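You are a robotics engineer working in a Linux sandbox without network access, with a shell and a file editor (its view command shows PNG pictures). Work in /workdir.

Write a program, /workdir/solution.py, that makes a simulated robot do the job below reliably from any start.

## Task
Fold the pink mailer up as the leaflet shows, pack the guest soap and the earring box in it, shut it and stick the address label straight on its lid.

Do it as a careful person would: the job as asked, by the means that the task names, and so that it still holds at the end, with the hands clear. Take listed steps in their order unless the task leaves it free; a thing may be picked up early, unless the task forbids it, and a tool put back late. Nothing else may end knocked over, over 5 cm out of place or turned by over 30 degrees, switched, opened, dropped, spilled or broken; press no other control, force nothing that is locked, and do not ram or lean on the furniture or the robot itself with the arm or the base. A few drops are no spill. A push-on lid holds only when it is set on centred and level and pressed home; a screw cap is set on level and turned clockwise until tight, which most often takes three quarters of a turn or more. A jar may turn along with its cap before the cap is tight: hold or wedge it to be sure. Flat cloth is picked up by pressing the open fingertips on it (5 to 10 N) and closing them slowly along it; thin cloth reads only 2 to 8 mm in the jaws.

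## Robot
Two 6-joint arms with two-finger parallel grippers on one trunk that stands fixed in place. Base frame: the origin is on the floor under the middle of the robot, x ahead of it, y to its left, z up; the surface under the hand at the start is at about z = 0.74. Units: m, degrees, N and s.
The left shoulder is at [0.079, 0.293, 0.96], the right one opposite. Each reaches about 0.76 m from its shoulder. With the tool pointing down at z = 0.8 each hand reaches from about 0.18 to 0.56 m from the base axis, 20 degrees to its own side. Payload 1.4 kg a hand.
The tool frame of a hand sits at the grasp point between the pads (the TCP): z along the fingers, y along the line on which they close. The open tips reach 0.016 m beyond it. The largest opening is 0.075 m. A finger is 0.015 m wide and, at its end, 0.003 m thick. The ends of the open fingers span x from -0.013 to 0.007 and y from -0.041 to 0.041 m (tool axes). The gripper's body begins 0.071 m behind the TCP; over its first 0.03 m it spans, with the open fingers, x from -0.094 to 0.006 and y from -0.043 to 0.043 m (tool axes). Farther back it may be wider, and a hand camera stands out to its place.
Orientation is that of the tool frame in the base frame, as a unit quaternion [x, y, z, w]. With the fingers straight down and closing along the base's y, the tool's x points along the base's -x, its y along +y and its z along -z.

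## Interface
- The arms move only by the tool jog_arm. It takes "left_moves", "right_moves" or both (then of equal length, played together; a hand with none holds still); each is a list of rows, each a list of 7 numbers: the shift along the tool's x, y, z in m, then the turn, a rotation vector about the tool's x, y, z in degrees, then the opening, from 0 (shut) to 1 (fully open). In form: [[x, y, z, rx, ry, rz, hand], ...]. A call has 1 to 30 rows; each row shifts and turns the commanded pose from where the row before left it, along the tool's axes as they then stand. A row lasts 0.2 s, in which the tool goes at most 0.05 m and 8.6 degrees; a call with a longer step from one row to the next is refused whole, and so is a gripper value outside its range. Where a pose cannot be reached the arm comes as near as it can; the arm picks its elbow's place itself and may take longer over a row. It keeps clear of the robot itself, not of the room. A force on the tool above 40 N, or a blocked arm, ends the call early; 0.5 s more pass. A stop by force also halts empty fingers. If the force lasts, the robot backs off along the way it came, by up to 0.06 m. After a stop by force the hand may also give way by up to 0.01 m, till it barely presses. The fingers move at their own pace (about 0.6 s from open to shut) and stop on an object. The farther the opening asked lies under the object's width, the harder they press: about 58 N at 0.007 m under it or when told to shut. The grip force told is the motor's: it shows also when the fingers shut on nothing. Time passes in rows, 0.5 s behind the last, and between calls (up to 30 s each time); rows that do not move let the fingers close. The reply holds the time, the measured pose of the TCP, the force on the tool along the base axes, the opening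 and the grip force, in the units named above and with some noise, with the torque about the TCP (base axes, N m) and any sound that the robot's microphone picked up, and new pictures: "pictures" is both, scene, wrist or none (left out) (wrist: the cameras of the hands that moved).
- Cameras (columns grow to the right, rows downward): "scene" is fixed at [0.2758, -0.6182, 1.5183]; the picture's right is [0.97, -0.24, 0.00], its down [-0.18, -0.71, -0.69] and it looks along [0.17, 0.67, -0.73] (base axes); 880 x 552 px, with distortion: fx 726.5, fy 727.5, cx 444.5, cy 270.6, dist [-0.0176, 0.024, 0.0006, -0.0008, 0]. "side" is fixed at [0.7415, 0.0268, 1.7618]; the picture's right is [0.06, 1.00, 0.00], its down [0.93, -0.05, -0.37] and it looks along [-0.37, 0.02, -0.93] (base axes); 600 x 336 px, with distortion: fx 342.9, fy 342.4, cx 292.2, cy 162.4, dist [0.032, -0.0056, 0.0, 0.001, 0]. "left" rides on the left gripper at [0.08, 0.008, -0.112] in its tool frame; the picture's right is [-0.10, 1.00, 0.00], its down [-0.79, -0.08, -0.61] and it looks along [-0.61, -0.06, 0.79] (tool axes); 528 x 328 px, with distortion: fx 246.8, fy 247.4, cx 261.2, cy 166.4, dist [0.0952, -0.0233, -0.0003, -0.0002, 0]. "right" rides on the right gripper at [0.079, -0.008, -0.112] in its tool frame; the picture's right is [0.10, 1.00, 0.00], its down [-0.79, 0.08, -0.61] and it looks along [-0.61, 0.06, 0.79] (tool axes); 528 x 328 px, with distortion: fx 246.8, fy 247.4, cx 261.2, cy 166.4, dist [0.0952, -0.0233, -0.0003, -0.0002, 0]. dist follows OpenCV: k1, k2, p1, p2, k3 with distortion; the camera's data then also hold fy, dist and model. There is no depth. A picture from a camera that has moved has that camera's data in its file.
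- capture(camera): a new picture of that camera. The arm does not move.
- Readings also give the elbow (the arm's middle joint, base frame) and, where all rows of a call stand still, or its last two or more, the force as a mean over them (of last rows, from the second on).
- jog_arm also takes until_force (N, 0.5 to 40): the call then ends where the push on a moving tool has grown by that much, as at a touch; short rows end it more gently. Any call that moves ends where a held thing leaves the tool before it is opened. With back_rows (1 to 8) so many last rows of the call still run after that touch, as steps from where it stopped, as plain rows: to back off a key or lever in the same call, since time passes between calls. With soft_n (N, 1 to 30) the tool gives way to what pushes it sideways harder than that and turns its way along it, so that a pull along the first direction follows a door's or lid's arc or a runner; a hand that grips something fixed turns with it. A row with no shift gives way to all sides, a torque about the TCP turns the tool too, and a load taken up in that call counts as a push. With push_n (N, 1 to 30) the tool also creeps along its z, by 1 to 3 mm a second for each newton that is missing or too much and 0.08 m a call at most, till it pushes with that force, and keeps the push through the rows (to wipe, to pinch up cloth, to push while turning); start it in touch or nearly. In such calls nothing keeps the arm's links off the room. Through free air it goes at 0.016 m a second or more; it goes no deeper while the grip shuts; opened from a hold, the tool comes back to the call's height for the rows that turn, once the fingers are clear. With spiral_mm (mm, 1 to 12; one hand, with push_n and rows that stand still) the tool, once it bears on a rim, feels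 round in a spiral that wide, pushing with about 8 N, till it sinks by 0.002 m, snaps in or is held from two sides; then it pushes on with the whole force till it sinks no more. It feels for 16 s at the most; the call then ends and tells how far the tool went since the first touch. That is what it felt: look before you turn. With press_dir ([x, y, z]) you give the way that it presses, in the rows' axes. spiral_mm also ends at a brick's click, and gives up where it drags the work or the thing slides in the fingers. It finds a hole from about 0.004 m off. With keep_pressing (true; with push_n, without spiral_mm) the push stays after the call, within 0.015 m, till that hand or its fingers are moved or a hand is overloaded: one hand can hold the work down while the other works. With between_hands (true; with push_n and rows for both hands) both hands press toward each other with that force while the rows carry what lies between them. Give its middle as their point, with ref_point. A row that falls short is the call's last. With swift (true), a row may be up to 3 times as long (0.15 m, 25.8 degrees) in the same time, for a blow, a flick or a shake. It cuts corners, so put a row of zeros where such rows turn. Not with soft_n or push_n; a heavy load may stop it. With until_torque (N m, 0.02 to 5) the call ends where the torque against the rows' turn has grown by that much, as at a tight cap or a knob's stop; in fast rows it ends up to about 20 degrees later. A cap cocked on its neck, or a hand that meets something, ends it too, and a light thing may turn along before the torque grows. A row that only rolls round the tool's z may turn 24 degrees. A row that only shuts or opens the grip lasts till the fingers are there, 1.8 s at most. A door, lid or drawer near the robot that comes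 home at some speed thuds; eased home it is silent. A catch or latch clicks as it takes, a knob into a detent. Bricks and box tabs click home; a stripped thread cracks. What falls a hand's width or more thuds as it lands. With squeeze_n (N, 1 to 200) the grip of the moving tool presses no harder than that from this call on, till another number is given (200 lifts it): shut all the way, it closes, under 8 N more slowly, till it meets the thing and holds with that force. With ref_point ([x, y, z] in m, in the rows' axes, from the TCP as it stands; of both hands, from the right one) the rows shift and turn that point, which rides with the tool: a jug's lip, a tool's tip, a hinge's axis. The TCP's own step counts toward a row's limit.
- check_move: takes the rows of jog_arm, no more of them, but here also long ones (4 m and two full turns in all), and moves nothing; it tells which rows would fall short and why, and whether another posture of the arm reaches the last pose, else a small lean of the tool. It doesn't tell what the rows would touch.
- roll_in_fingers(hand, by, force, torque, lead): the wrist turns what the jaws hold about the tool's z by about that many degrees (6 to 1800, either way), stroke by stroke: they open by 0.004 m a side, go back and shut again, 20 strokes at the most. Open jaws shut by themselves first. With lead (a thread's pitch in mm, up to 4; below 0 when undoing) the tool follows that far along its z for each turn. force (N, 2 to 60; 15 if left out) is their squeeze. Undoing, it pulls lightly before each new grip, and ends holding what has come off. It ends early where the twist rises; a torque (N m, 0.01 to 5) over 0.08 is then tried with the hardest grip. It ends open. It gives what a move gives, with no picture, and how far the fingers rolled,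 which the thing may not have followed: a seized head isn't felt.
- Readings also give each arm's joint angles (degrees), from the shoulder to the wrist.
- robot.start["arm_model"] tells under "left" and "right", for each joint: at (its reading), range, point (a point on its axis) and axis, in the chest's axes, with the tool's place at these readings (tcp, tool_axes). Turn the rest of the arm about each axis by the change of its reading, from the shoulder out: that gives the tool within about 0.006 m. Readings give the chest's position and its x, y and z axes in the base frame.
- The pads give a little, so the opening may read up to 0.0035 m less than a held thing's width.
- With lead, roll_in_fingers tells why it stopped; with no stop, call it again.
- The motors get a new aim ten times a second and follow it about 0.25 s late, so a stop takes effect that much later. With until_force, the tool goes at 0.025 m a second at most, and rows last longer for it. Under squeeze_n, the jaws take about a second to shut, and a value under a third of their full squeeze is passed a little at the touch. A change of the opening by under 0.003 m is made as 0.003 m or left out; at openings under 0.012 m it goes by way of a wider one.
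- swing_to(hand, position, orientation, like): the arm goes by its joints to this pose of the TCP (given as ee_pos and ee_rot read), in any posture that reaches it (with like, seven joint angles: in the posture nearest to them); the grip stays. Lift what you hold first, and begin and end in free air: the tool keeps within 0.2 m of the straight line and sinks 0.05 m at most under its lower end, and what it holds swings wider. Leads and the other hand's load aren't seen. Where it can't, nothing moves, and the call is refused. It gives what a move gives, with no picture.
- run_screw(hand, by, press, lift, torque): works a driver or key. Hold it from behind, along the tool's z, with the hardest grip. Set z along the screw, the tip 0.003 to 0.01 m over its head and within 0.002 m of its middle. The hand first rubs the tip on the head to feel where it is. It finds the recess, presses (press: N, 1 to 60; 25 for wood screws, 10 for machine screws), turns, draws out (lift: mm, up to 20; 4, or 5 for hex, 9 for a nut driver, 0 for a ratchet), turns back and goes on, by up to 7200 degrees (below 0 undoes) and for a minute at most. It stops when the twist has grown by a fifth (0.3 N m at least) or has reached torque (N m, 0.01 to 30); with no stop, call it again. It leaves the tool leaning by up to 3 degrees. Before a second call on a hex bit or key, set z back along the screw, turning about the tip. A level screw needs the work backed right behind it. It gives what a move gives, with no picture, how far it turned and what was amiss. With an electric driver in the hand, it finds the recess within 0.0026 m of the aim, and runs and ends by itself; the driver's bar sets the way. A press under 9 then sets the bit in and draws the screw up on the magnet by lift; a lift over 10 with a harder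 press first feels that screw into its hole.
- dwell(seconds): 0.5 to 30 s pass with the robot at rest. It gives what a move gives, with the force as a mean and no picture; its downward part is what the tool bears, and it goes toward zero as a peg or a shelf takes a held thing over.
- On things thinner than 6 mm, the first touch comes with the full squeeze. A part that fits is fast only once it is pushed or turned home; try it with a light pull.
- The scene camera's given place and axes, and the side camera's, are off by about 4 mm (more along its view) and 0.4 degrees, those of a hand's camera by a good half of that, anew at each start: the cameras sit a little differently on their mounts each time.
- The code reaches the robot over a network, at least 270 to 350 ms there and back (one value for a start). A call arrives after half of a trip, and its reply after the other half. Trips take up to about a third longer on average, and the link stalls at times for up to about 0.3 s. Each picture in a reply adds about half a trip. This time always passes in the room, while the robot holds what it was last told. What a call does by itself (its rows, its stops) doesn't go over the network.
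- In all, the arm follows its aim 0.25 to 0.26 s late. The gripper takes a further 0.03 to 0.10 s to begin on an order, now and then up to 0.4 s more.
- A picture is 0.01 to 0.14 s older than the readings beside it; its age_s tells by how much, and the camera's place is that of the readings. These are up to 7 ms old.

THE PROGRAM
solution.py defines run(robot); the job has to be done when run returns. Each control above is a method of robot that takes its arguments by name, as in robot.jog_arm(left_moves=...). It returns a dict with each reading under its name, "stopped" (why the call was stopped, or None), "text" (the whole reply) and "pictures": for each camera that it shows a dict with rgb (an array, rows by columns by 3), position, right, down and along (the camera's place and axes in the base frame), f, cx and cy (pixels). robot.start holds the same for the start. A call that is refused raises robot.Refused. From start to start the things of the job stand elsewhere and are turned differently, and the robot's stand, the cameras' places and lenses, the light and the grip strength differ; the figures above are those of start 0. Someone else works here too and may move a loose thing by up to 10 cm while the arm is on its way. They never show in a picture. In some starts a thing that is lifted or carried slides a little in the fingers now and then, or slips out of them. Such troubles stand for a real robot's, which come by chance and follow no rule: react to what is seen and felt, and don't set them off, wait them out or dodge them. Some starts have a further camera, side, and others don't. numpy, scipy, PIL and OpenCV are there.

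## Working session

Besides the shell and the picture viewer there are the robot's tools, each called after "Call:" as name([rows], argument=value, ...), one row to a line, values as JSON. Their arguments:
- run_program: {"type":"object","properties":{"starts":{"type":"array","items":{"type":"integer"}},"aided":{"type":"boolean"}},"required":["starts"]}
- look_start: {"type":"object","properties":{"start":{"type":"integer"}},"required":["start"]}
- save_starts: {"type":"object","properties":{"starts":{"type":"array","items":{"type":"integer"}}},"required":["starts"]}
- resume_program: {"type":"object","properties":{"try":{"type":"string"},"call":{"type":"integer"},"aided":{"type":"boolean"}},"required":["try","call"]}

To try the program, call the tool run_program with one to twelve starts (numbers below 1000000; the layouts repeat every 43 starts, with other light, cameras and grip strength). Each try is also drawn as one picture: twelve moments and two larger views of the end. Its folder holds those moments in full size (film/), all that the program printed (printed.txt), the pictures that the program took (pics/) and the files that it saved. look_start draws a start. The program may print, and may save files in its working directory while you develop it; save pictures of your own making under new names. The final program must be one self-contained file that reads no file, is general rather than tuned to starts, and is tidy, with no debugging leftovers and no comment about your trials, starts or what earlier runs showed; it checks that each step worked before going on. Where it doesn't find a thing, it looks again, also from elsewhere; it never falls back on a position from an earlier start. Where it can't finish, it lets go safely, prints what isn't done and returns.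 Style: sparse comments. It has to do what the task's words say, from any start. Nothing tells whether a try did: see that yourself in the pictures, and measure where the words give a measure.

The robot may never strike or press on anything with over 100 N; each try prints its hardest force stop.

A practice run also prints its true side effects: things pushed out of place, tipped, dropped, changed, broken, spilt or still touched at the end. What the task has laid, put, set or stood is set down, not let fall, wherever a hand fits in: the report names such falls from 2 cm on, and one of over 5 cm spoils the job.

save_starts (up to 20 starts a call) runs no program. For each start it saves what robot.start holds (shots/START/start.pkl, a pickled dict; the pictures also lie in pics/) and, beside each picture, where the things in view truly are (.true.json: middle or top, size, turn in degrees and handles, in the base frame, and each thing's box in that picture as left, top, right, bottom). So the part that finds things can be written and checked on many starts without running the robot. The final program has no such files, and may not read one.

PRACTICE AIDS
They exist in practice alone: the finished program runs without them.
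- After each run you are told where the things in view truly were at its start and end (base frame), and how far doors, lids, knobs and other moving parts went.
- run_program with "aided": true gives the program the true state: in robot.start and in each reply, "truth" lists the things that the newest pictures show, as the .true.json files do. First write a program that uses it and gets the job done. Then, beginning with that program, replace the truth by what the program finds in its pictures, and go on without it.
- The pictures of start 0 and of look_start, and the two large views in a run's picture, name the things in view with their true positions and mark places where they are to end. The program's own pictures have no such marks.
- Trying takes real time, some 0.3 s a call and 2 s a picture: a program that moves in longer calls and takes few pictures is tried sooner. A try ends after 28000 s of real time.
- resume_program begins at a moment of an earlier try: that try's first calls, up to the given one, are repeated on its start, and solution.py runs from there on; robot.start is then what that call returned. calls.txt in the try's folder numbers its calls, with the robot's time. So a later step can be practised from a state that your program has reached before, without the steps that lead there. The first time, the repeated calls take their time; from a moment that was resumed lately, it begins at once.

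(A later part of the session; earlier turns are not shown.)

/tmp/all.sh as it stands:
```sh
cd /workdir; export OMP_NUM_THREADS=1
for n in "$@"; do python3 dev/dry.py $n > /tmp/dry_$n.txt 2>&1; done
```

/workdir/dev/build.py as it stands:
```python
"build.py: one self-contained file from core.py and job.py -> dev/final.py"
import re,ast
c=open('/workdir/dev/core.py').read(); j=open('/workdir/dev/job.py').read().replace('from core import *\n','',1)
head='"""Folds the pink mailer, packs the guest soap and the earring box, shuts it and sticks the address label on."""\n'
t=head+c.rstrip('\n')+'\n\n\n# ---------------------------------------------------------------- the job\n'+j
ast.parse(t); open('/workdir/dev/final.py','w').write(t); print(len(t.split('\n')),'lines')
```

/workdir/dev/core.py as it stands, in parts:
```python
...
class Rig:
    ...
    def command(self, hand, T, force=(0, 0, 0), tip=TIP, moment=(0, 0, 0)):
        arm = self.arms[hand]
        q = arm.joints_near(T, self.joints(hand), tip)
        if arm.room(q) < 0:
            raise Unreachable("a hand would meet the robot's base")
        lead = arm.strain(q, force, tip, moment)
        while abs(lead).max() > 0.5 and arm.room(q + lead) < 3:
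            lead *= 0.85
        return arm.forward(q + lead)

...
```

```bash
cd /workdir && sed -i 's/if arm.room(q) < 0:/if arm.room(q) < -5:/' dev/core.py && (sh /tmp/all.sh 8 1 & sh /tmp/all.sh 14; wait); cat /tmp/dry_8.txt /tmp/dry_14.txt /tmp/dry_1.txt; cat dev/dry.py | head -40; sed -n 80,140p dev/first.py
```

```text
8 calls 207 sim time 619
14 calls 197 sim time 592
1 calls 185 sim time 563
import sys,os; sys.path.insert(0,'/workdir/dev'); sys.path.insert(0,'/workdir')
import solution, harness
for n in sys.argv[1:]:
    os.makedirs(f'/tmp/d_start{n}',exist_ok=True); os.chdir(f'/tmp/d_start{n}')
    f=harness.Fake(int(n),getattr(solution,'RESS',{}).get(int(n))); solution.run(f); print(n,'calls',f.n,'sim time',round(f.r['clock']))
def faked(cls):
    "in dry runs the ops are taken to work"
    cls.sight=lambda *a,**k:True; cls.balance=lambda *a:0; cls.look=lambda j,h:View(j.robot.start['pictures']['scene'])
    cls.on_feeder=lambda *a:0; cls.holds=lambda *a:1; cls.chase=lambda *a:0; cls.lag=lambda *a:0
    Stroke.rebase=lambda s,t=0:s; Stroke.stay=lambda s:0; Stroke.touched=lambda s,h:0; Stroke.reached=lambda s:s.p
    def wide(n,w):
        old=getattr(cls,n)
        def g(j,*a):
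            j.width=lambda h:w(*a)
            try: return old(j,*a)
            finally: j.__dict__.pop('width',None)
        g.__name__=n; setattr(cls,n,g)
    wide('put',lambda n,*a:SIZES[n][0]); wide('fold_wing',lambda *a:6); wide('shut_lid',lambda *a:30)
    ot=cls.take_label
    def tl(j,*R):
        Stroke.reached=lambda s:s.p+12*Z*(s.force[2]>8)
        try: return ot(j,*R)
        finally: Stroke.reached=lambda s:s.p
    cls.take_label=tl
    op=cls.pin_wall
    def pw(j,h):
        Stroke.reached=lambda s:s.p+5*Z
        try: return op(j,h)
        finally: Stroke.reached=lambda s:s.p
    cls.pin_wall=pw
    oh=cls.haul
    def haul(j,g,*S):
        keep=[(s.p,s.R) for s in S]; oh(j,g,*S)
        for s,k in zip(S,keep): s.p,s.R=k
    cls.haul=haul
    ol=cls.lock_side
    def lock(j,st,*a): ol(j,st,*a); j.locked.add(st.hand)
    cls.lock_side=lock
    of=cls.fold_front
    def ff(j,h): of(j,h); j.angles.update(base=15,back=0)
    ff.__name__='fold_front'; cls.fold_front=ff
STAGES=['prepare','arrange','make_creases','make_walls','fill','shut','label']
def script(j,frm=0,to=7):
    if fake(j) and not hasattr(type(j),'isfaked'): faked(type(j)); type(j).isfaked=1
    spy(j)
    fails=0
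    for n in STAGES[frm:to]:
        j.robot.force=n in getattr(j,'FORCE',())
        while True:
            try:
                if fails and j.feeder is not None: j.clear(*j.loose)
                getattr(j,n)(); break
            except Trouble as e:
                j.note(e); j.robot.say('## FAILED',n); fails+=1
                if fails>1: return j.give_up()
        j.robot.say('##','labelled' if n=='label' else n,f"{j.reply['clock']:.0f}s",j.M[:2,3],round(yaw_of(j.M)),*([j.edge,j.leaflet[:2,3]] if n=='prepare' else [j.work[:2,3]] if n=='arrange' else []))
```

```bash
cd /workdir && cat solution.py; python3 dev/build.py && wc -l dev/final.py && cp dev/final.py dev/final_074.py
```

```text
import sys; sys.path.insert(0,'/workdir/dev')
from first import *
class J(Dev,Job): FORCE=('shut','label'); HELP=False
def run(robot): runjob(robot,J,script)
2477 lines
2476 dev/final.py
```

Call:
run_program(starts=[419,420,422,423,424,425,426,427,429,431,438,444], aided=true)

```text
start 419: the program ran to its end; ended at 732 s after 233 calls; force stops 0; side effects: none; picture: runs/074_start419/film.png
truly, at the start (base frame, m): pink mailer middle [0.441, -0.027, 0.741], turned -118.0 degrees; guest soap middle [0.623, 0.189, 0.749], turned 33.0 degrees; pink mailer inside top [0.445, -0.028, 0.743], turned -118.0 degrees; earring box middle [0.634, 0.374, 0.749], turned 133.0 degrees; address label middle [0.568, -0.315, 0.815], turned -115.0 degrees; pink mailer left front ear middle [0.424, 0.111, 0.741], turned to -0.0 degrees (shut 90.0, open 0.0); pink mailer front wall middle [0.369, 0.012, 0.741], turned to 0.0 degrees (shut 90.0, open 0.0); pink mailer left outer wall middle [0.5, 0.083, 0.741], turned to -0.0 degrees (shut 90.0, open 0.0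); pink mailer left wall top middle [0.516, 0.112, 0.741], turned to -0.0 degrees (shut 90.0, open 0.0); pink mailer left inner wall middle [0.532, 0.141, 0.741], turned to -0.0 degrees (shut 90.0, open 0.0); pink mailer right front ear middle [0.317, -0.087, 0.741], turned to -0.0 degrees (shut 90.0, open 0.0); pink mailer right inner wall middle [0.351, -0.194, 0.741], turned to -0.0 degrees (shut 90.0, open 0.0); pink mailer left back ear middle [0.566, 0.034, 0.741], turned to 0.0 degrees (shut 90.0, open 0.0); pink mailer right wall top middle [0.366, -0.165, 0.741], turned to -0.0 degrees (shut 90.0, open 0.0); pink mailer right outer wall middle [0.382, -0.136, 0.741], turned to -0.0 degrees (shut 90.0, open 0.0); pink mailer back wall middle [0.514, -0.066, 0.741], turned to -0.0 degrees (shut 90.0, open 0.0)
truly, at the end (base frame, m): pink mailer middle [0.431, 0.013, 0.741], turned -94.0 degrees; guest soap middle [0.443, 0.049, 0.752], turned -3.0 degrees; pink mailer inside top [0.435, 0.013, 0.743], turned -94.0 degrees; earring box middle [0.433, -0.014, 0.752], turned 86.0 degrees; address label middle [0.428, -0.009, 0.802], turned -93.0 degrees; pink mailer right wall top middle [0.425, -0.077, 0.802], turned to 94.1 degrees (shut 90.0, open 0.0); pink mailer left wall top middle [0.437, 0.103, 0.803], turned to 81.9 degrees (shut 90.0, open 0.0); pink mailer right front ear middle [0.396, -0.075, 0.771], turned to 89.8 degrees (shut 90.0, open 0.0); pink mailer left front ear middle [0.408, 0.105, 0.771], turned to 89.5 degrees (shut 90.0, open 0.0); pink mailer right outer wall middle [0.425, -0.08, 0.772], turned to 89.6 degrees (shut 90.0, open 0.0); pink mailer right inner wall middle [0.425, -0.073, 0.772], turned to 85.3 degrees (shut 90.0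, open 0.0); pink mailer right lid wing middle [0.427, -0.064, 0.778], turned to 103.2 degrees (shut 90.0, open 0.0); pink mailer left outer wall middle [0.437, 0.107, 0.772], turned to 89.6 degrees (shut 90.0, open 0.0); pink mailer left inner wall middle [0.437, 0.099, 0.774], turned to 97.4 degrees (shut 90.0, open 0.0); pink mailer left lid wing middle [0.437, 0.09, 0.778], turned to 102.1 degrees (shut 90.0, open 0.0); pink mailer right back ear middle [0.453, -0.079, 0.77], turned to 89.5 degrees (shut 90.0, open 0.0)
truly, parts that move: pink mailer left front ear turns from 90 (shut) to 0 (open) degrees: -0 at the start, -47 to 172 on the way, 89.5 at the end; pink mailer front wall turns from 90 (shut) to 0 (open) degrees: 0 at the start, 0 to 151.6 on the way, 89.2 at the end; pink mailer left outer wall turns from 90 (shut) to 0 (open) degrees: -0 at the start, -0 to 90.4 on the way, 89.6 at the end; pink mailer left wall top turns from 90 (shut) to 0 (open) degrees: -0 at the start, -0.1 to 99.3 on the way, 81.9 at the end; pink mailer left inner wall turns from 90 (shut) to 0 (open) degrees: -0 at the start, -0 to 110.3 on the way, 97.4 at the end; pink mailer right front ear turns from 90 (shut) to 0 (open) degrees: -0 at the start, -47 to 172 on the way, 89.8 at the end; pink mailer right inner wall turns from 90 (shut) to 0 (open) degrees: -0 at the start, -0 to 111.3 on the way, 85.3 at the end; pink mailer left back ear turns from 90 (shut) to 0 (open) degrees: 0 at the start, 0 to 172 on the way, 89.5 at the end

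start 420: the program ran to its end; ended at 761 s after 237 calls; force stops 0; side effects: none; picture: runs/074_start420/film.png
truly, at the start (base frame, m): pink mailer middle [0.454, -0.019, 0.741], turned -108.0 degrees; guest soap middle [0.618, 0.146, 0.749], turned 142.0 degrees; pink mailer inside top [0.458, -0.02, 0.743], turned -108.0 degrees; earring box middle [0.434, 0.263, 0.749], turned 1.0 degrees; address label middle [0.415, -0.459, 0.815], turned -81.0 degrees; pink mailer right inner wall middle [0.396, -0.201, 0.741], turned to -0.0 degrees (shut 90.0, open 0.0); pink mailer right wall top middle [0.406, -0.169, 0.741], turned to -0.0 degrees (shut 90.0, open 0.0); pink mailer right front ear middle [0.343, -0.101, 0.741], turned to -0.0 degrees (shut 90.0, open 0.0); pink mailer right outer wall middle [0.416, -0.137, 0.741], turned to -0.0 degrees (shut 90.0, open 0.0); pink mailer left front ear middle [0.412, 0.113, 0.741], turned to -0.0 degrees (shut 90.0, open 0.0); pink mailer front wall middle [0.377, 0.006, 0.741], turned to 0.0 degrees (shut 90.0, open 0.0); pink mailer right back ear middle [0.497, -0.151, 0.741], turned to 0.0 degrees (shut 90.0, open 0.0); pink mailer left outer wall middle [0.493, 0.099, 0.741], turned to -0.0 degrees (shut 90.0, open 0.0); pink mailer left wall top middle [0.503, 0.131, 0.741], turned to -0.0 degrees (shut 90.0, open 0.0); pink mailer left inner wall middle [0.513, 0.163, 0.741], turned to -0.0 degrees (shut 90.0, open 0.0); pink mailer right lid wing middle [0.577, -0.168, 0.741], turned to 0.0 degrees (shut 90.0, open 0.0)
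truly, at the end (base frame, m): pink mailer middle [0.419, 0.009, 0.741], turned -38.0 degrees; guest soap middle [0.392, 0.037, 0.752], turned -128.0 degrees; pink mailer inside top [0.421, 0.012, 0.743], turned -38.0 degrees; address label middle [0.432, -0.002, 0.802], turned -38.0 degrees; pink mailer left wall top middle [0.348, 0.065, 0.803], turned to 81.3 degrees (shut 90.0, open 0.0); pink mailer left back ear middle [0.366, 0.087, 0.77], turned to 89.5 degrees (shut 90.0, open 0.0); pink mailer left outer wall middle [0.346, 0.067, 0.772], turned to 89.6 degrees (shut 90.0, open 0.0); pink mailer left lid wing middle [0.359, 0.058, 0.778], turned to 102.3 degrees (shut 90.0, open 0.0); pink mailer left inner wall middle [0.351, 0.062, 0.774], turned to 97.9 degrees (shut 90.0, open 0.0); pink mailer front wall middle [0.386, -0.032, 0.772], turned to 89.2 degrees (shut 90.0, open 0.0); pink mailer tuck flap middle [0.388, -0.03, 0.771], turned to 88.1 degrees (shut 90.0, open 0.0); pink mailer left front ear middle [0.33, 0.042, 0.771], turned to 89.7 degrees (shut 90.0, open 0.0); pink mailer right front ear middle [0.471, -0.07, 0.771], turned to 89.6 degrees (shut 90.0, open 0.0); pink mailer right wall top middle [0.489, -0.047, 0.802], turned to 93.5 degrees (shut 90.0, open 0.0); pink mailer lid middle [0.419, 0.009, 0.8], turned to 91.5 degrees (shut 90.0, open 0.0); pink mailer back wall middle [0.45, 0.048, 0.772], turned to 91.2 degrees (shut 90.0, open 0.0)
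truly, parts that move: pink mailer right inner wall turns from 90 (shut) to 0 (open) degrees: -0 at the start, -0 to 110.4 on the way, 85.8 at the end; pink mailer right wall top turns from 90 (shut) to 0 (open) degrees: -0 at the start, -0.1 to 99 on the way, 93.5 at the end; pink mailer right front ear turns from 90 (shut) to 0 (open) degrees: -0 at the start, -64.6 to 172 on the way, 89.6 at the end; pink mailer right outer wall turns from 90 (shut) to 0 (open) degrees: -0 at the start, -0 to 90.5 on the way, 89.6 at the end; pink mailer left front ear turns from 90 (shut) to 0 (open) degrees: -0 at the start, -64.6 to 172 on the way, 89.7 at the end; pink mailer front wall turns from 90 (shut) to 0 (open) degrees: 0 at the start, 0 to 156.8 on the way, 89.2 at the end; pink mailer right back ear turns from 90 (shut) to 0 (open) degrees: 0 at the start, 0 to 172 on the way, 89.5 at the end; pink mailer left outer wall turns from 90 (shut) to 0 (open) degrees: -0 at the start, -0 to 90.4 on the way, 89.6 at the end

start 422: the program ran to its end; ended at 835 s after 277 calls; force stops 0; side effects: none; picture: runs/074_start422/film.png
truly, at the start (base frame, m): pink mailer middle [0.441, 0.026, 0.741], turned 149.0 degrees; guest soap middle [0.435, 0.448, 0.749], turned -122.0 degrees; pink mailer inside top [0.439, 0.023, 0.743], turned 149.0 degrees; earring box middle [0.356, 0.27, 0.749], turned -102.0 degrees; address label middle [0.523, -0.294, 0.815], turned -83.0 degrees; pink mailer right lid wing middle [0.269, -0.06, 0.741], turned to 0.0 degrees (shut 90.0, open 0.0); pink mailer right back ear middle [0.304, 0.015, 0.741], turned to 0.0 degrees (shut 90.0, open 0.0); pink mailer lid middle [0.358, -0.113, 0.741], turned to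 -0.0 degrees (shut 90.0, open 0.0); pink mailer tuck flap middle [0.319, -0.179, 0.741], turned to -0.0 degrees (shut 90.0, open 0.0); pink mailer right front ear middle [0.386, 0.153, 0.741], turned to -0.0 degrees (shut 90.0, open 0.0); pink mailer back wall middle [0.399, -0.044, 0.741], turned to -0.0 degrees (shut 90.0, open 0.0); pink mailer right inner wall middle [0.277, 0.124, 0.741], turned to -0.0 degrees (shut 90.0, open 0.0); pink mailer right wall top middle [0.306, 0.107, 0.741], turned to -0.0 degrees (shut 90.0, open 0.0); pink mailer right outer wall middle [0.335, 0.09, 0.741], turned to -0.0 degrees (shut 90.0, open 0.0); pink mailer left lid wing middle [0.448, -0.166, 0.741], turned to 0.0 degrees (shut 90.0, open 0.0); pink mailer left back ear middle [0.497, -0.1, 0.741], turned to 0.0 degrees (shut 90.0, open 0.0)
truly, at the end (base frame, m): pink mailer middle [0.416, 0.007, 0.741], turned -38.0 degrees; guest soap middle [0.391, 0.036, 0.752], turned -128.0 degrees; pink mailer inside top [0.419, 0.01, 0.743], turned -38.0 degrees; earring box middle [0.443, -0.002, 0.752], turned -38.0 degrees; address label middle [0.434, -0.006, 0.802], turned -39.0 degrees; pink mailer left wall top middle [0.345, 0.062, 0.803], turned to 81.0 degrees (shut 90.0, open 0.0); pink mailer left back ear middle [0.363, 0.084, 0.77], turned to 89.5 degrees (shut 90.0, open 0.0); pink mailer left outer wall middle [0.343, 0.064, 0.772], turned to 89.6 degrees (shut 90.0, open 0.0); pink mailer left lid wing middle [0.356, 0.055, 0.778], turned to 102.1 degrees (shut 90.0, open 0.0); pink mailer left inner wall middle [0.348, 0.06, 0.774], turned to 98.2 degrees (shut 90.0, open 0.0); pink mailer front wall middle [0.384, -0.034, 0.772], turned to 89.2 degrees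 (shut 90.0, open 0.0); pink mailer tuck flap middle [0.386, -0.032, 0.771], turned to 88.1 degrees (shut 90.0, open 0.0); pink mailer left front ear middle [0.327, 0.039, 0.771], turned to 89.5 degrees (shut 90.0, open 0.0); pink mailer right front ear middle [0.469, -0.072, 0.771], turned to 89.8 degrees (shut 90.0, open 0.0); pink mailer right wall top middle [0.487, -0.049, 0.802], turned to 93.7 degrees (shut 90.0, open 0.0); pink mailer lid middle [0.417, 0.007, 0.8], turned to 91.5 degrees (shut 90.0, open 0.0)
truly, parts that move: pink mailer right lid wing turns from 90 (shut) to 0 (open) degrees: 0 at the start, 0 to 172 on the way, 103.2 at the end; pink mailer right back ear turns from 90 (shut) to 0 (open) degrees: 0 at the start, 0 to 172 on the way, 89.5 at the end; pink mailer lid turns from 90 (shut) to 0 (open) degrees: -0 at the start, -3.4 to 91.5 on the way, 91.5 at the end; pink mailer tuck flap turns from 90 (shut) to 0 (open) degrees: -0 at the start, -0 to 116.1 on the way, 88.1 at the end; pink mailer right front ear turns from 90 (shut) to 0 (open) degrees: -0 at the start, -45.2 to 172 on the way, 89.8 at the end; pink mailer back wall turns from 90 (shut) to 0 (open) degrees: -0 at the start, -0 to 91.3 on the way, 91.2 at the end; pink mailer right inner wall turns from 90 (shut) to 0 (open) degrees: -0 at the start, -0 to 110.4 on the way, 85.6 at the end; pink mailer right wall top turns from 90 (shut) to 0 (open) degrees: -0 at the start, -0.1 to 98.7 on the way, 93.7 at the end

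start 423: the program ran to its end; ended at 849 s after 268 calls; force stops 0; side effects: none; picture: runs/074_start423/film.png
truly, at the start (base frame, m): pink mailer middle [0.528, -0.051, 0.741], turned 89.0 degrees; guest soap middle [0.411, 0.32, 0.749], turned -67.0 degrees; pink mailer inside top [0.524, -0.051, 0.743], turned 89.0 degrees; earring box middle [0.518, 0.415, 0.749], turned 90.0 degrees; address label middle [0.464, -0.361, 0.815], turned -124.0 degrees; pink mailer left lid wing middle [0.364, -0.153, 0.741], turned to 0.0 degrees (shut 90.0, open 0.0); pink mailer tuck flap middle [0.289, -0.047, 0.741], turned to -0.0 degrees (shut 90.0, open 0.0); pink mailer lid middle [0.366, -0.048, 0.741], turned to -0.0 degrees (shut 90.0, open 0.0); pink mailer left back ear middle [0.446, -0.162, 0.741], turned to 0.0 degrees (shut 90.0, open 0.0); pink mailer back wall middle [0.446, -0.05, 0.741], turned to -0.0 degrees (shut 90.0, open 0.0); pink mailer right lid wing middle [0.367, 0.056, 0.741], turned to 0.0 degrees (shut 90.0, open 0.0); pink mailer left outer wall middle [0.526, -0.175, 0.741], turned to -0.0 degrees (shut 90.0, open 0.0); pink mailer right back ear middle [0.45, 0.063, 0.741], turned to 0.0 degrees (shut 90.0, open 0.0); pink mailer left wall top middle [0.526, -0.209, 0.741], turned to -0.0 degrees (shut 90.0, open 0.0); pink mailer left inner wall middle [0.525, -0.242, 0.741], turned to -0.0 degrees (shut 90.0, open 0.0); pink mailer right inner wall middle [0.531, 0.14, 0.741], turned to -0.0 degrees (shut 90.0, open 0.0)
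truly, at the end (base frame, m): pink mailer middle [0.463, 0.007, 0.741], turned -90.0 degrees; guest soap middle [0.473, 0.041, 0.752], turned 1.0 degrees; pink mailer inside top [0.467, 0.007, 0.743], turned -90.0 degrees; earring box middle [0.472, -0.024, 0.752], turned 89.0 degrees; address label middle [0.463, -0.015, 0.802], turned -91.0 degrees; pink mailer left wall top middle [0.463, 0.097, 0.803], turned to 82.2 degrees (shut 90.0, open 0.0); pink mailer right wall top middle [0.464, -0.084, 0.802], turned to 93.5 degrees (shut 90.0, open 0.0); pink mailer left front ear middle [0.434, 0.097, 0.771], turned to 89.7 degrees (shut 90.0, open 0.0); pink mailer right front ear middle [0.434, -0.083, 0.771], turned to 89.5 degrees (shut 90.0, open 0.0); pink mailer left outer wall middle [0.463, 0.1, 0.772], turned to 89.6 degrees (shut 90.0, open 0.0); pink mailer right outer wall middle [0.464, -0.087, 0.772], turned to 89.6 degrees (shut 90.0, open 0.0); pink mailer left inner wall middle [0.463, 0.093, 0.774], turned to 97.1 degrees (shut 90.0, open 0.0); pink mailer left lid wing middle [0.464, 0.084, 0.778], turned to 102.2 degrees (shut 90.0, open 0.0); pink mailer right inner wall middle [0.464, -0.08, 0.772], turned to 85.8 degrees (shut 90.0, open 0.0); pink mailer right lid wing middle [0.465, -0.07, 0.778], turned to 103.2 degrees (shut 90.0, open 0.0); pink mailer left back ear middle [0.491, 0.097, 0.77], turned to 89.5 degrees (shut 90.0, open 0.0)
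truly, parts that move: pink mailer left lid wing turns from 90 (shut) to 0 (open) degrees: 0 at the start, 0 to 172 on the way, 102.2 at the end; pink mailer tuck flap turns from 90 (shut) to 0 (open) degrees: -0 at the start, -0 to 125 on the way, 88.1 at the end; pink mailer lid turns from 90 (shut) to 0 (open) degrees: -0 at the start, -1.5 to 91.5 on the way, 91.5 at the end; pink mailer left back ear turns from 90 (shut) to 0 (open) degrees: 0 at the start, 0 to 172 on the way, 89.5 at the end; pink mailer back wall turns from 90 (shut) to 0 (open) degrees: -0 at the start, -0.1 to 91.3 on the way, 91.2 at the end; pink mailer right lid wing turns from 90 (shut) to 0 (open) degrees: 0 at the start, 0 to 172 on the way, 103.2 at the end; pink mailer left outer wall turns from 90 (shut) to 0 (open) degrees: -0 at the start, -0 to 90.5 on the way, 89.6 at the end; pink mailer right back ear turns from 90 (shut) to 0 (open) degrees: 0 at the start, 0 to 172 on the way, 89.4 at the end

start 424: the program ran to its end; ended at 871 s after 278 calls; force stops 0; side effects: none; picture: runs/074_start424/film.png
truly, at the start (base frame, m): pink mailer middle [0.487, 0.008, 0.741], turned 63.0 degrees; guest soap middle [0.56, 0.344, 0.749], turned -165.0 degrees; pink mailer inside top [0.484, 0.01, 0.743], turned 63.0 degrees; earring box middle [0.458, 0.271, 0.749], turned 21.0 degrees; address label middle [0.575, -0.396, 0.815], turned -116.0 degrees; pink mailer left back ear middle [0.364, -0.055, 0.741], turned to 0.0 degrees (shut 90.0, open 0.0); pink mailer left lid wing middle [0.295, -0.01, 0.741], turned to 0.0 degrees (shut 90.0, open 0.0); pink mailer left wall top middle [0.415, -0.132, 0.741], turned to -0.0 degrees (shut 90.0, open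 0.0); pink mailer left outer wall middle [0.43, -0.102, 0.741], turned to -0.0 degrees (shut 90.0, open 0.0); pink mailer left inner wall middle [0.4, -0.162, 0.741], turned to -0.0 degrees (shut 90.0, open 0.0); pink mailer back wall middle [0.414, 0.046, 0.741], turned to -0.0 degrees (shut 90.0, open 0.0); pink mailer lid middle [0.343, 0.082, 0.741], turned to -0.0 degrees (shut 90.0, open 0.0); pink mailer left front ear middle [0.507, -0.129, 0.741], turned to -0.0 degrees (shut 90.0, open 0.0); pink mailer tuck flap middle [0.275, 0.118, 0.741], turned to -0.0 degrees (shut 90.0, open 0.0); pink mailer front wall middle [0.56, -0.03, 0.741], turned to 0.0 degrees (shut 90.0, open 0.0); pink mailer right lid wing middle [0.391, 0.175, 0.741], turned to 0.0 degrees (shut 90.0, open 0.0)
truly, at the end (base frame, m): pink mailer middle [0.416, 0.013, 0.741], turned -96.0 degrees; guest soap middle [0.427, 0.048, 0.752], turned 176.0 degrees; pink mailer inside top [0.42, 0.013, 0.743], turned -96.0 degrees; earring box middle [0.42, -0.019, 0.752], turned 83.0 degrees; address label middle [0.413, -0.008, 0.802], turned -95.0 degrees; pink mailer right wall top middle [0.408, -0.077, 0.802], turned to 94.7 degrees (shut 90.0, open 0.0); pink mailer left wall top middle [0.425, 0.103, 0.803], turned to 81.0 degrees (shut 90.0, open 0.0); pink mailer right front ear middle [0.378, -0.074, 0.771], turned to 89.4 degrees (shut 90.0, open 0.0); pink mailer right outer wall middle [0.407, -0.08, 0.772], turned to 89.6 degrees (shut 90.0, open 0.0); pink mailer left front ear middle [0.396, 0.106, 0.771], turned to 89.5 degrees (shut 90.0, open 0.0); pink mailer right inner wall middle [0.408, -0.073, 0.772], turned to 84.6 degrees (shut 90.0, open 0.0); pink mailer right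 lid wing middle [0.41, -0.064, 0.778], turned to 103.2 degrees (shut 90.0, open 0.0); pink mailer left outer wall middle [0.425, 0.106, 0.772], turned to 89.6 degrees (shut 90.0, open 0.0); pink mailer left inner wall middle [0.425, 0.099, 0.774], turned to 98.3 degrees (shut 90.0, open 0.0); pink mailer right back ear middle [0.436, -0.079, 0.77], turned to 89.5 degrees (shut 90.0, open 0.0); pink mailer left lid wing middle [0.425, 0.09, 0.778], turned to 102.3 degrees (shut 90.0, open 0.0)
truly, parts that move: pink mailer left back ear turns from 90 (shut) to 0 (open) degrees: 0 at the start, 0 to 172 on the way, 89.5 at the end; pink mailer left lid wing turns from 90 (shut) to 0 (open) degrees: 0 at the start, 0 to 172 on the way, 102.3 at the end; pink mailer left wall top turns from 90 (shut) to 0 (open) degrees: -0 at the start, -0.1 to 99 on the way, 81 at the end; pink mailer left outer wall turns from 90 (shut) to 0 (open) degrees: -0 at the start, -0.1 to 90.4 on the way, 89.6 at the end; pink mailer left inner wall turns from 90 (shut) to 0 (open) degrees: -0 at the start, -0 to 110.8 on the way, 98.3 at the end; pink mailer back wall turns from 90 (shut) to 0 (open) degrees: -0 at the start, -0.2 to 91.4 on the way, 91.2 at the end; pink mailer lid turns from 90 (shut) to 0 (open) degrees: -0 at the start, -3.5 to 91.5 on the way, 91.5 at the end; pink mailer left front ear turns from 90 (shut) to 0 (open) degrees: -0 at the start, -54.3 to 172 on the way, 89.5 at the end

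start 425: the program ran to its end; ended at 872 s after 276 calls; force stops 0; side effects: none; picture: runs/074_start425/film.png
truly, at the start (base frame, m): pink mailer middle [0.406, -0.068, 0.741], turned -104.0 degrees; guest soap middle [0.48, 0.338, 0.749], turned 26.0 degrees; pink mailer inside top [0.41, -0.069, 0.743], turned -104.0 degrees; earring box middle [0.352, 0.186, 0.749], turned -13.0 degrees; address label middle [0.466, -0.411, 0.815], turned -104.0 degrees; pink mailer right front ear middle [0.3, -0.157, 0.741], turned to -0.0 degrees (shut 90.0, open 0.0); pink mailer right outer wall middle [0.375, -0.188, 0.741], turned to -0.0 degrees (shut 90.0, open 0.0); pink mailer front wall middle [0.327, -0.048, 0.741], turned to 0.0 degrees (shut 90.0, open 0.0); pink mailer right wall top middle [0.367, -0.221, 0.741], turned to -0.0 degrees (shut 90.0, open 0.0); pink mailer right inner wall middle [0.359, -0.253, 0.741], turned to -0.0 degrees (shut 90.0, open 0.0); pink mailer left front ear middle [0.357, 0.061, 0.741], turned to -0.0 degrees (shut 90.0, open 0.0); pink mailer right back ear middle [0.456, -0.197, 0.741], turned to 0.0 degrees (shut 90.0, open 0.0); pink mailer left inner wall middle [0.454, 0.117, 0.741], turned to -0.0 degrees (shut 90.0, open 0.0); pink mailer left wall top middle [0.446, 0.085, 0.741], turned to -0.0 degrees (shut 90.0, open 0.0); pink mailer back wall middle [0.486, -0.089, 0.741], turned to -0.0 degrees (shut 90.0, open 0.0); pink mailer left outer wall middle [0.437, 0.052, 0.741], turned to -0.0 degrees (shut 90.0, open 0.0)
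truly, at the end (base frame, m): pink mailer middle [0.431, 0.006, 0.741], turned -60.0 degrees; guest soap middle [0.406, 0.038, 0.752], turned 32.0 degrees; pink mailer inside top [0.434, 0.008, 0.743], turned -60.0 degrees; earring box middle [0.445, -0.012, 0.752], turned 31.0 degrees; address label middle [0.441, -0.011, 0.802], turned -62.0 degrees; pink mailer left wall top middle [0.386, 0.084, 0.803], turned to 81.3 degrees (shut 90.0, open 0.0); pink mailer left outer wall middle [0.384, 0.087, 0.772], turned to 89.6 degrees (shut 90.0, open 0.0); pink mailer left back ear middle [0.41, 0.098, 0.77], turned to 89.5 degrees (shut 90.0, open 0.0); pink mailer left inner wall middle [0.388, 0.081, 0.774], turned to 98.0 degrees (shut 90.0, open 0.0); pink mailer left lid wing middle [0.393, 0.074, 0.778], turned to 102.0 degrees (shut 90.0, open 0.0); pink mailer left front ear middle [0.361, 0.069, 0.771], turned to 89.6 degrees (shut 90.0, open 0.0); pink mailer right wall top middle [0.476, -0.072, 0.802], turned to 93.9 degrees (shut 90.0, open 0.0); pink mailer right front ear middle [0.45, -0.087, 0.771], turned to 89.6 degrees (shut 90.0, open 0.0); pink mailer right lid wing middle [0.47, -0.06, 0.778], turned to 103.0 degrees (shut 90.0, open 0.0); pink mailer right outer wall middle [0.477, -0.075, 0.772], turned to 89.6 degrees (shut 90.0, open 0.0); pink mailer right inner wall middle [0.474, -0.069, 0.772], turned to 85.4 degrees (shut 90.0, open 0.0)
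truly, parts that move: pink mailer right front ear turns from 90 (shut) to 0 (open) degrees: -0 at the start, -44.2 to 172 on the way, 89.6 at the end; pink mailer right outer wall turns from 90 (shut) to 0 (open) degrees: -0 at the start, -0 to 90.5 on the way, 89.6 at the end; pink mailer front wall turns from 90 (shut) to 0 (open) degrees: 0 at the start, 0 to 150.8 on the way, 89.3 at the end; pink mailer right wall top turns from 90 (shut) to 0 (open) degrees: -0 at the start, -0.1 to 98.6 on the way, 93.9 at the end; pink mailer right inner wall turns from 90 (shut) to 0 (open) degrees: -0 at the start, -0 to 110.8 on the way, 85.4 at the end; pink mailer left front ear turns from 90 (shut) to 0 (open) degrees: -0 at the start, -44.2 to 172 on the way, 89.6 at the end; pink mailer right back ear turns from 90 (shut) to 0 (open) degrees: 0 at the start, 0 to 172 on the way, 89.5 at the end; pink mailer left inner wall turns from 90 (shut) to 0 (open) degrees: -0 at the start, -0 to 111.7 on the way, 98 at the end

start 426: the program ran to its end; ended at 966 s after 307 calls; force stops 0; side effects: none; picture: runs/074_start426/film.png
truly, at the start (base frame, m): pink mailer middle [0.492, -0.055, 0.741], turned -133.0 degrees; guest soap middle [0.411, 0.201, 0.749], turned 150.0 degrees; pink mailer inside top [0.495, -0.057, 0.743], turned -133.0 degrees; earring box middle [0.448, 0.315, 0.749], turned -101.0 degrees; address label middle [0.414, -0.45, 0.815], turned -90.0 degrees; pink mailer right inner wall middle [0.362, -0.194, 0.741], turned to -0.0 degrees (shut 90.0, open 0.0); pink mailer right wall top middle [0.384, -0.17, 0.741], turned to -0.0 degrees (shut 90.0, open 0.0); pink mailer right outer wall middle [0.408, -0.145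, 0.741], turned to -0.0 degrees (shut 90.0, open 0.0); pink mailer right front ear middle [0.357, -0.081, 0.741], turned to -0.0 degrees (shut 90.0, open 0.0); pink mailer right back ear middle [0.474, -0.192, 0.741], turned to 0.0 degrees (shut 90.0, open 0.0); pink mailer front wall middle [0.433, 0.001, 0.741], turned to 0.0 degrees (shut 90.0, open 0.0); pink mailer left front ear middle [0.511, 0.083, 0.741], turned to -0.0 degrees (shut 90.0, open 0.0); pink mailer right lid wing middle [0.539, -0.242, 0.741], turned to 0.0 degrees (shut 90.0, open 0.0); pink mailer back wall middle [0.552, -0.111, 0.741], turned to -0.0 degrees (shut 90.0, open 0.0); label feeder middle [0.464, -0.45, 0.777], turned -90.0 degrees; pink mailer left outer wall middle [0.577, 0.036, 0.741], turned to -0.0 degrees (shut 90.0, open 0.0)
truly, at the end (base frame, m): pink mailer middle [0.414, -0.006, 0.741], turned -41.0 degrees; pink mailer inside top [0.417, -0.003, 0.743], turned -41.0 degrees; earring box middle [0.437, -0.016, 0.752], turned -40.0 degrees; address label middle [0.429, -0.019, 0.802], turned -42.0 degrees; pink mailer left wall top middle [0.346, 0.053, 0.803], turned to 78.8 degrees (shut 90.0, open 0.0); pink mailer left back ear middle [0.365, 0.075, 0.77], turned to 89.5 degrees (shut 90.0, open 0.0); pink mailer left outer wall middle [0.344, 0.055, 0.772], turned to 89.7 degrees (shut 90.0, open 0.0); pink mailer left lid wing middle [0.357, 0.046, 0.778], turned to 102.0 degrees (shut 90.0, open 0.0); pink mailer left inner wall middle [0.349, 0.051, 0.774], turned to 100.4 degrees (shut 90.0, open 0.0); pink mailer left front ear middle [0.327, 0.031, 0.771], turned to 89.6 degrees (shut 90.0, open 0.0); pink mailer front wall middle [0.38, -0.045, 0.772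], turned to 89.2 degrees (shut 90.0, open 0.0); pink mailer tuck flap middle [0.382, -0.043, 0.771], turned to 88.1 degrees (shut 90.0, open 0.0); pink mailer right wall top middle [0.482, -0.065, 0.802], turned to 93.6 degrees (shut 90.0, open 0.0); pink mailer right front ear middle [0.463, -0.087, 0.771], turned to 89.7 degrees (shut 90.0, open 0.0); pink mailer lid middle [0.414, -0.006, 0.8], turned to 91.5 degrees (shut 90.0, open 0.0); pink mailer back wall middle [0.448, 0.032, 0.772], turned to 91.2 degrees (shut 90.0, open 0.0)
truly, parts that move: pink mailer right inner wall turns from 90 (shut) to 0 (open) degrees: -0 at the start, -0 to 110.9 on the way, 85.7 at the end; pink mailer right wall top turns from 90 (shut) to 0 (open) degrees: -0 at the start, -0.1 to 98.9 on the way, 93.6 at the end; pink mailer right outer wall turns from 90 (shut) to 0 (open) degrees: -0 at the start, -0 to 90.4 on the way, 89.6 at the end; pink mailer right front ear turns from 90 (shut) to 0 (open) degrees: -0 at the start, -48.9 to 172 on the way, 89.7 at the end; pink mailer right back ear turns from 90 (shut) to 0 (open) degrees: 0 at the start, 0 to 172 on the way, 89.5 at the end; pink mailer front wall turns from 90 (shut) to 0 (open) degrees: 0 at the start, 0 to 152.1 on the way, 89.2 at the end; pink mailer left front ear turns from 90 (shut) to 0 (open) degrees: -0 at the start, -48.9 to 172 on the way, 89.6 at the end; pink mailer right lid wing turns from 90 (shut) to 0 (open) degrees: 0 at the start, -1.5 to 172 on the way, 103.1 at the end

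start 427: the program ran to its end; ended at 841 s after 271 calls; force stops 0; side effects: none; picture: runs/074_start427/film.png
truly, at the start (base frame, m): pink mailer middle [0.54, 0.017, 0.741], turned 78.0 degrees; guest soap middle [0.435, 0.283, 0.749], turned 57.0 degrees; pink mailer inside top [0.537, 0.018, 0.743], turned 78.0 degrees; earring box middle [0.432, 0.398, 0.749], turned -35.0 degrees; address label middle [0.473, -0.288, 0.815], turned -75.0 degrees; pink mailer left lid wing middle [0.36, -0.052, 0.741], turned to 0.0 degrees (shut 90.0, open 0.0); pink mailer tuck flap middle [0.306, 0.066, 0.741], turned to -0.0 degrees (shut 90.0, open 0.0); pink mailer right lid wing middle [0.403, 0.152, 0.741], turned to 0.0 degrees (shut 90.0, open 0.0); pink mailer lid middle [0.382, 0.05, 0.741], turned to -0.0 degrees (shut 90.0, open 0.0); pink mailer left back ear middle [0.438, -0.077, 0.741], turned to 0.0 degrees (shut 90.0, open 0.0); pink mailer right back ear middle [0.485, 0.143, 0.741], turned to 0.0 degrees (shut 90.0, open 0.0); pink mailer back wall middle [0.46, 0.034, 0.741], turned to -0.0 degrees (shut 90.0, open 0.0); pink mailer left outer wall middle [0.515, -0.105, 0.741], turned to -0.0 degrees (shut 90.0, open 0.0); pink mailer left wall top middle [0.508, -0.138, 0.741], turned to -0.0 degrees (shut 90.0, open 0.0); pink mailer left inner wall middle [0.501, -0.17, 0.741], turned to -0.0 degrees (shut 90.0, open 0.0); pink mailer right outer wall middle [0.566, 0.138, 0.741], turned to -0.0 degrees (shut 90.0, open 0.0)
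truly, at the end (base frame, m): pink mailer middle [0.433, 0.001, 0.741], turned -41.0 degrees; guest soap middle [0.412, 0.028, 0.752], turned 49.0 degrees; pink mailer inside top [0.436, 0.004, 0.743], turned -41.0 degrees; earring box middle [0.463, -0.007, 0.752], turned 50.0 degrees; address label middle [0.449, -0.01, 0.802], turned -42.0 degrees; pink mailer left wall top middle [0.365, 0.06, 0.803], turned to 82.5 degrees (shut 90.0, open 0.0); pink mailer left back ear middle [0.384, 0.081, 0.77], turned to 89.5 degrees (shut 90.0, open 0.0); pink mailer left outer wall middle [0.363, 0.062, 0.772], turned to 89.6 degrees (shut 90.0, open 0.0); pink mailer left lid wing middle [0.376, 0.052, 0.778], turned to 102.1 degrees (shut 90.0, open 0.0); pink mailer left inner wall middle [0.368, 0.057, 0.774], turned to 96.8 degrees (shut 90.0, open 0.0); pink mailer front wall middle [0.399, -0.039, 0.772], turned to 89.2 degrees (shut 90.0, open 0.0); pink mailer left front ear middle [0.346, 0.038, 0.771], turned to 89.5 degrees (shut 90.0, open 0.0); pink mailer tuck flap middle [0.401, -0.036, 0.771], turned to 88.1 degrees (shut 90.0, open 0.0); pink mailer right front ear middle [0.482, -0.081, 0.771], turned to 89.6 degrees (shut 90.0, open 0.0); pink mailer right wall top middle [0.501, -0.059, 0.802], turned to 93.2 degrees (shut 90.0, open 0.0); label feeder middle [0.522, -0.275, 0.777], turned -75.0 degrees
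truly, parts that move: pink mailer left lid wing turns from 90 (shut) to 0 (open) degrees: 0 at the start, 0 to 172 on the way, 102.1 at the end; pink mailer tuck flap turns from 90 (shut) to 0 (open) degrees: -0 at the start, -0 to 118.2 on the way, 88.1 at the end; pink mailer right lid wing turns from 90 (shut) to 0 (open) degrees: 0 at the start, -1.6 to 172 on the way, 103.1 at the end; pink mailer lid turns from 90 (shut) to 0 (open) degrees: -0 at the start, -3.5 to 91.5 on the way, 91.5 at the end; pink mailer left back ear turns from 90 (shut) to 0 (open) degrees: 0 at the start, 0 to 172 on the way, 89.5 at the end; pink mailer right back ear turns from 90 (shut) to 0 (open) degrees: 0 at the start, 0 to 172 on the way, 89.5 at the end; pink mailer back wall turns from 90 (shut) to 0 (open) degrees: -0 at the start, -0.1 to 92.7 on the way, 91.2 at the end; pink mailer left outer wall turns from 90 (shut) to 0 (open) degrees: -0 at the start, -0 to 90.4 on the way, 89.6 at the end

start 429: the program ran to its end; ended at 706 s after 218 calls; force stops 0; side effects: none; picture: runs/074_start429/film.png
truly, at the start (base frame, m): pink mailer middle [0.378, 0.034, 0.741], turned -60.0 degrees; guest soap middle [0.386, 0.374, 0.749], turned 118.0 degrees; pink mailer inside top [0.382, 0.036, 0.743], turned -60.0 degrees; earring box middle [0.337, 0.483, 0.749], turned -104.0 degrees; address label middle [0.496, -0.242, 0.815], turned -108.0 degrees; pink mailer left inner wall middle [0.283, 0.2, 0.741], turned to -0.0 degrees (shut 90.0, open 0.0); pink mailer left wall top middle [0.3, 0.171, 0.741], turned to -0.0 degrees (shut 90.0, open 0.0); pink mailer left back ear middle [0.392, 0.172, 0.741], turned to 0.0 degrees (shut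 90.0, open 0.0); pink mailer left outer wall middle [0.317, 0.142, 0.741], turned to -0.0 degrees (shut 90.0, open 0.0); pink mailer front wall middle [0.308, -0.006, 0.741], turned to 0.0 degrees (shut 90.0, open 0.0); pink mailer left lid wing middle [0.467, 0.206, 0.741], turned to 0.0 degrees (shut 90.0, open 0.0); pink mailer right front ear middle [0.365, -0.103, 0.741], turned to -0.0 degrees (shut 90.0, open 0.0); pink mailer left front ear middle [0.252, 0.092, 0.741], turned to -0.0 degrees (shut 90.0, open 0.0); pink mailer right outer wall middle [0.44, -0.073, 0.741], turned to -0.0 degrees (shut 90.0, open 0.0); pink mailer back wall middle [0.45, 0.075, 0.741], turned to -0.0 degrees (shut 90.0, open 0.0); pink mailer right wall top middle [0.457, -0.103, 0.741], turned to -0.0 degrees (shut 90.0, open 0.0)
truly, at the end (base frame, m): pink mailer middle [0.424, 0.065, 0.741], turned -95.0 degrees; guest soap middle [0.439, 0.101, 0.752], turned 174.0 degrees; pink mailer inside top [0.428, 0.065, 0.743], turned -95.0 degrees; earring box middle [0.426, 0.037, 0.752], turned 172.0 degrees; address label middle [0.424, 0.043, 0.802], turned -95.0 degrees; pink mailer right wall top middle [0.416, -0.025, 0.802], turned to 94.3 degrees (shut 90.0, open 0.0); pink mailer left wall top middle [0.433, 0.155, 0.803], turned to 80.3 degrees (shut 90.0, open 0.0); pink mailer left front ear middle [0.404, 0.158, 0.771], turned to 89.5 degrees (shut 90.0, open 0.0); pink mailer right outer wall middle [0.415, -0.028, 0.772], turned to 89.6 degrees (shut 90.0, open 0.0); pink mailer right inner wall middle [0.416, -0.021, 0.772], turned to 85.0 degrees (shut 90.0, open 0.0); pink mailer right lid wing middle [0.418, -0.012, 0.778], turned to 103.2 degrees (shut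 90.0, open 0.0); pink mailer left outer wall middle [0.433, 0.158, 0.772], turned to 89.6 degrees (shut 90.0, open 0.0); pink mailer left inner wall middle [0.432, 0.151, 0.774], turned to 98.9 degrees (shut 90.0, open 0.0); pink mailer left lid wing middle [0.433, 0.142, 0.778], turned to 102.3 degrees (shut 90.0, open 0.0); pink mailer right back ear middle [0.444, -0.027, 0.77], turned to 89.5 degrees (shut 90.0, open 0.0); pink mailer left back ear middle [0.461, 0.152, 0.77], turned to 89.5 degrees (shut 90.0, open 0.0)
truly, parts that move: pink mailer left inner wall turns from 90 (shut) to 0 (open) degrees: -0 at the start, -0 to 111 on the way, 98.9 at the end; pink mailer left wall top turns from 90 (shut) to 0 (open) degrees: -0 at the start, -0 to 99 on the way, 80.3 at the end; pink mailer left back ear turns from 90 (shut) to 0 (open) degrees: 0 at the start, 0 to 172 on the way, 89.5 at the end; pink mailer left outer wall turns from 90 (shut) to 0 (open) degrees: -0 at the start, -0 to 90.4 on the way, 89.6 at the end; pink mailer front wall turns from 90 (shut) to 0 (open) degrees: 0 at the start, 0 to 149.4 on the way, 89.3 at the end; pink mailer left lid wing turns from 90 (shut) to 0 (open) degrees: 0 at the start, 0 to 172 on the way, 102.3 at the end; pink mailer right front ear turns from 90 (shut) to 0 (open) degrees: -0 at the start, -38.5 to 172 on the way, 89.6 at the end; pink mailer left front ear turns from 90 (shut) to 0 (open) degrees: -0 at the start, -38.5 to 172 on the way, 89.5 at the end

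start 431: the program ran to its end; ended at 790 s after 256 calls; force stops 0; side effects: none; picture: runs/074_start431/film.png
truly, at the start (base frame, m): pink mailer middle [0.285, -0.018, 0.741], turned -102.0 degrees; guest soap middle [0.574, 0.233, 0.749], turned 175.0 degrees; pink mailer inside top [0.289, -0.018, 0.743], turned -102.0 degrees; earring box middle [0.431, 0.361, 0.749], turned 165.0 degrees; address label middle [0.378, -0.335, 0.815], turned -123.0 degrees; pink mailer left wall top middle [0.317, 0.137, 0.741], turned to -0.0 degrees (shut 90.0, open 0.0); pink mailer left inner wall middle [0.323, 0.169, 0.741], turned to -0.0 degrees (shut 90.0, open 0.0); pink mailer left outer wall middle [0.31, 0.104, 0.741], turned to -0.0 degrees (shut 90.0, open 0.0); pink mailer right back ear middle [0.341, -0.144, 0.741], turned to 0.0 degrees (shut 90.0, open 0.0); pink mailer right outer wall middle [0.26, -0.139, 0.741], turned to -0.0 degrees (shut 90.0, open 0.0); pink mailer back wall middle [0.365, -0.034, 0.741], turned to -0.0 degrees (shut 90.0, open 0.0); pink mailer right wall top middle [0.253, -0.172, 0.741], turned to -0.0 degrees (shut 90.0, open 0.0); pink mailer left front ear middle [0.229, 0.109, 0.741], turned to -0.0 degrees (shut 90.0, open 0.0); pink mailer left back ear middle [0.386, 0.076, 0.741], turned to 0.0 degrees (shut 90.0, open 0.0); pink mailer right inner wall middle [0.246, -0.204, 0.741], turned to -0.0 degrees (shut 90.0, open 0.0); pink mailer right lid wing middle [0.423, -0.153, 0.741], turned to 0.0 degrees (shut 90.0, open 0.0)
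truly, at the end (base frame, m): pink mailer middle [0.452, -0.015, 0.741], turned -80.0 degrees; guest soap middle [0.453, 0.027, 0.752], turned -169.0 degrees; pink mailer inside top [0.456, -0.014, 0.743], turned -80.0 degrees; earring box middle [0.464, -0.034, 0.752], turned -170.0 degrees; address label middle [0.455, -0.033, 0.802], turned -80.0 degrees; pink mailer left wall top middle [0.436, 0.074, 0.803], turned to 78.2 degrees (shut 90.0, open 0.0); pink mailer left outer wall middle [0.435, 0.077, 0.772], turned to 89.7 degrees (shut 90.0, open 0.0); pink mailer right wall top middle [0.468, -0.104, 0.803], turned to 82.9 degrees (shut 90.0, open 0.0); pink mailer left front ear middle [0.407, 0.068, 0.771], turned to 89.5 degrees (shut 90.0, open 0.0); pink mailer left inner wall middle [0.437, 0.07, 0.774], turned to 101.0 degrees (shut 90.0, open 0.0); pink mailer left lid wing middle [0.44, 0.061, 0.778], turned to 102.3 degrees (shut 90.0, open 0.0); pink mailer left back ear middle [0.464, 0.079, 0.77], turned to 89.5 degrees (shut 90.0, open 0.0); pink mailer right front ear middle [0.439, -0.109, 0.771], turned to 89.4 degrees (shut 90.0, open 0.0); pink mailer right outer wall middle [0.468, -0.107, 0.772], turned to 89.6 degrees (shut 90.0, open 0.0); pink mailer right inner wall middle [0.467, -0.1, 0.774], turned to 96.4 degrees (shut 90.0, open 0.0); pink mailer right lid wing middle [0.467, -0.091, 0.778], turned to 103.2 degrees (shut 90.0, open 0.0)
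truly, parts that move: pink mailer left wall top turns from 90 (shut) to 0 (open) degrees: -0 at the start, -0 to 79.9 on the way, 78.2 at the end; pink mailer left inner wall turns from 90 (shut) to 0 (open) degrees: -0 at the start, -0 to 111.3 on the way, 101 at the end; pink mailer left outer wall turns from 90 (shut) to 0 (open) degrees: -0 at the start, -0 to 90.4 on the way, 89.7 at the end; pink mailer right back ear turns from 90 (shut) to 0 (open) degrees: 0 at the start, 0 to 172 on the way, 89.5 at the end; pink mailer right outer wall turns from 90 (shut) to 0 (open) degrees: -0 at the start, -0 to 90.4 on the way, 89.6 at the end; pink mailer back wall turns from 90 (shut) to 0 (open) degrees: -0 at the start, -0 to 91.3 on the way, 91.2 at the end; pink mailer right wall top turns from 90 (shut) to 0 (open) degrees: -0 at the start, -0 to 98.9 on the way, 82.9 at the end; pink mailer left front ear turns from 90 (shut) to 0 (open) degrees: -0 at the start, -55.5 to 172 on the way, 89.5 at the end

start 438: the program ran to its end; ended at 892 s after 281 calls; force stops 0; side effects: none; picture: runs/074_start438/film.png
truly, at the start (base frame, m): pink mailer middle [0.346, -0.045, 0.741], turned 111.0 degrees; guest soap middle [0.435, 0.188, 0.749], turned 100.0 degrees; pink mailer inside top [0.342, -0.047, 0.743], turned 111.0 degrees; earring box middle [0.292, 0.264, 0.749], turned 130.0 degrees; address label middle [0.271, -0.424, 0.815], turned -118.0 degrees; pink mailer right inner wall middle [0.278, 0.133, 0.741], turned to -0.0 degrees (shut 90.0, open 0.0); pink mailer right wall top middle [0.29, 0.102, 0.741], turned to -0.0 degrees (shut 90.0, open 0.0); pink mailer right outer wall middle [0.302, 0.07, 0.741],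 turned to -0.0 degrees (shut 90.0, open 0.0); pink mailer right front ear middle [0.381, 0.088, 0.741], turned to -0.0 degrees (shut 90.0, open 0.0); pink mailer right back ear middle [0.231, 0.031, 0.741], turned to 0.0 degrees (shut 90.0, open 0.0); pink mailer left back ear middle [0.311, -0.179, 0.741], turned to 0.0 degrees (shut 90.0, open 0.0); pink mailer front wall middle [0.422, -0.016, 0.741], turned to 0.0 degrees (shut 90.0, open 0.0); pink mailer left lid wing middle [0.231, -0.201, 0.741], turned to 0.0 degrees (shut 90.0, open 0.0); pink mailer back wall middle [0.269, -0.075, 0.741], turned to -0.0 degrees (shut 90.0, open 0.0); pink mailer left outer wall middle [0.39, -0.161, 0.741], turned to -0.0 degrees (shut 90.0, open 0.0); pink mailer left wall top middle [0.402, -0.193, 0.741], turned to -0.0 degrees (shut 90.0, open 0.0)
truly, at the end (base frame, m): pink mailer middle [0.478, 0.003, 0.741], turned -58.0 degrees; pink mailer inside top [0.481, 0.005, 0.743], turned -58.0 degrees; address label middle [0.485, -0.015, 0.802], turned -57.0 degrees; pink mailer left wall top middle [0.43, 0.079, 0.803], turned to 79.2 degrees (shut 90.0, open 0.0); pink mailer left back ear middle [0.454, 0.094, 0.77], turned to 89.5 degrees (shut 90.0, open 0.0); pink mailer left outer wall middle [0.428, 0.082, 0.772], turned to 89.6 degrees (shut 90.0, open 0.0); pink mailer left inner wall middle [0.432, 0.076, 0.774], turned to 100.0 degrees (shut 90.0, open 0.0); pink mailer left lid wing middle [0.438, 0.069, 0.778], turned to 102.3 degrees (shut 90.0, open 0.0); pink mailer left front ear middle [0.405, 0.064, 0.771], turned to 89.6 degrees (shut 90.0, open 0.0); pink mailer right wall top middle [0.526, -0.073, 0.802], turned to 93.8 degrees (shut 90.0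, open 0.0); pink mailer right front ear middle [0.501, -0.089, 0.771], turned to 89.8 degrees (shut 90.0, open 0.0); pink mailer right lid wing middle [0.52, -0.061, 0.778], turned to 103.1 degrees (shut 90.0, open 0.0); pink mailer front wall middle [0.434, -0.025, 0.772], turned to 89.3 degrees (shut 90.0, open 0.0); pink mailer right outer wall middle [0.528, -0.076, 0.772], turned to 89.6 degrees (shut 90.0, open 0.0); pink mailer right inner wall middle [0.524, -0.07, 0.772], turned to 85.5 degrees (shut 90.0, open 0.0); pink mailer lid middle [0.478, 0.003, 0.8], turned to 91.5 degrees (shut 90.0, open 0.0)
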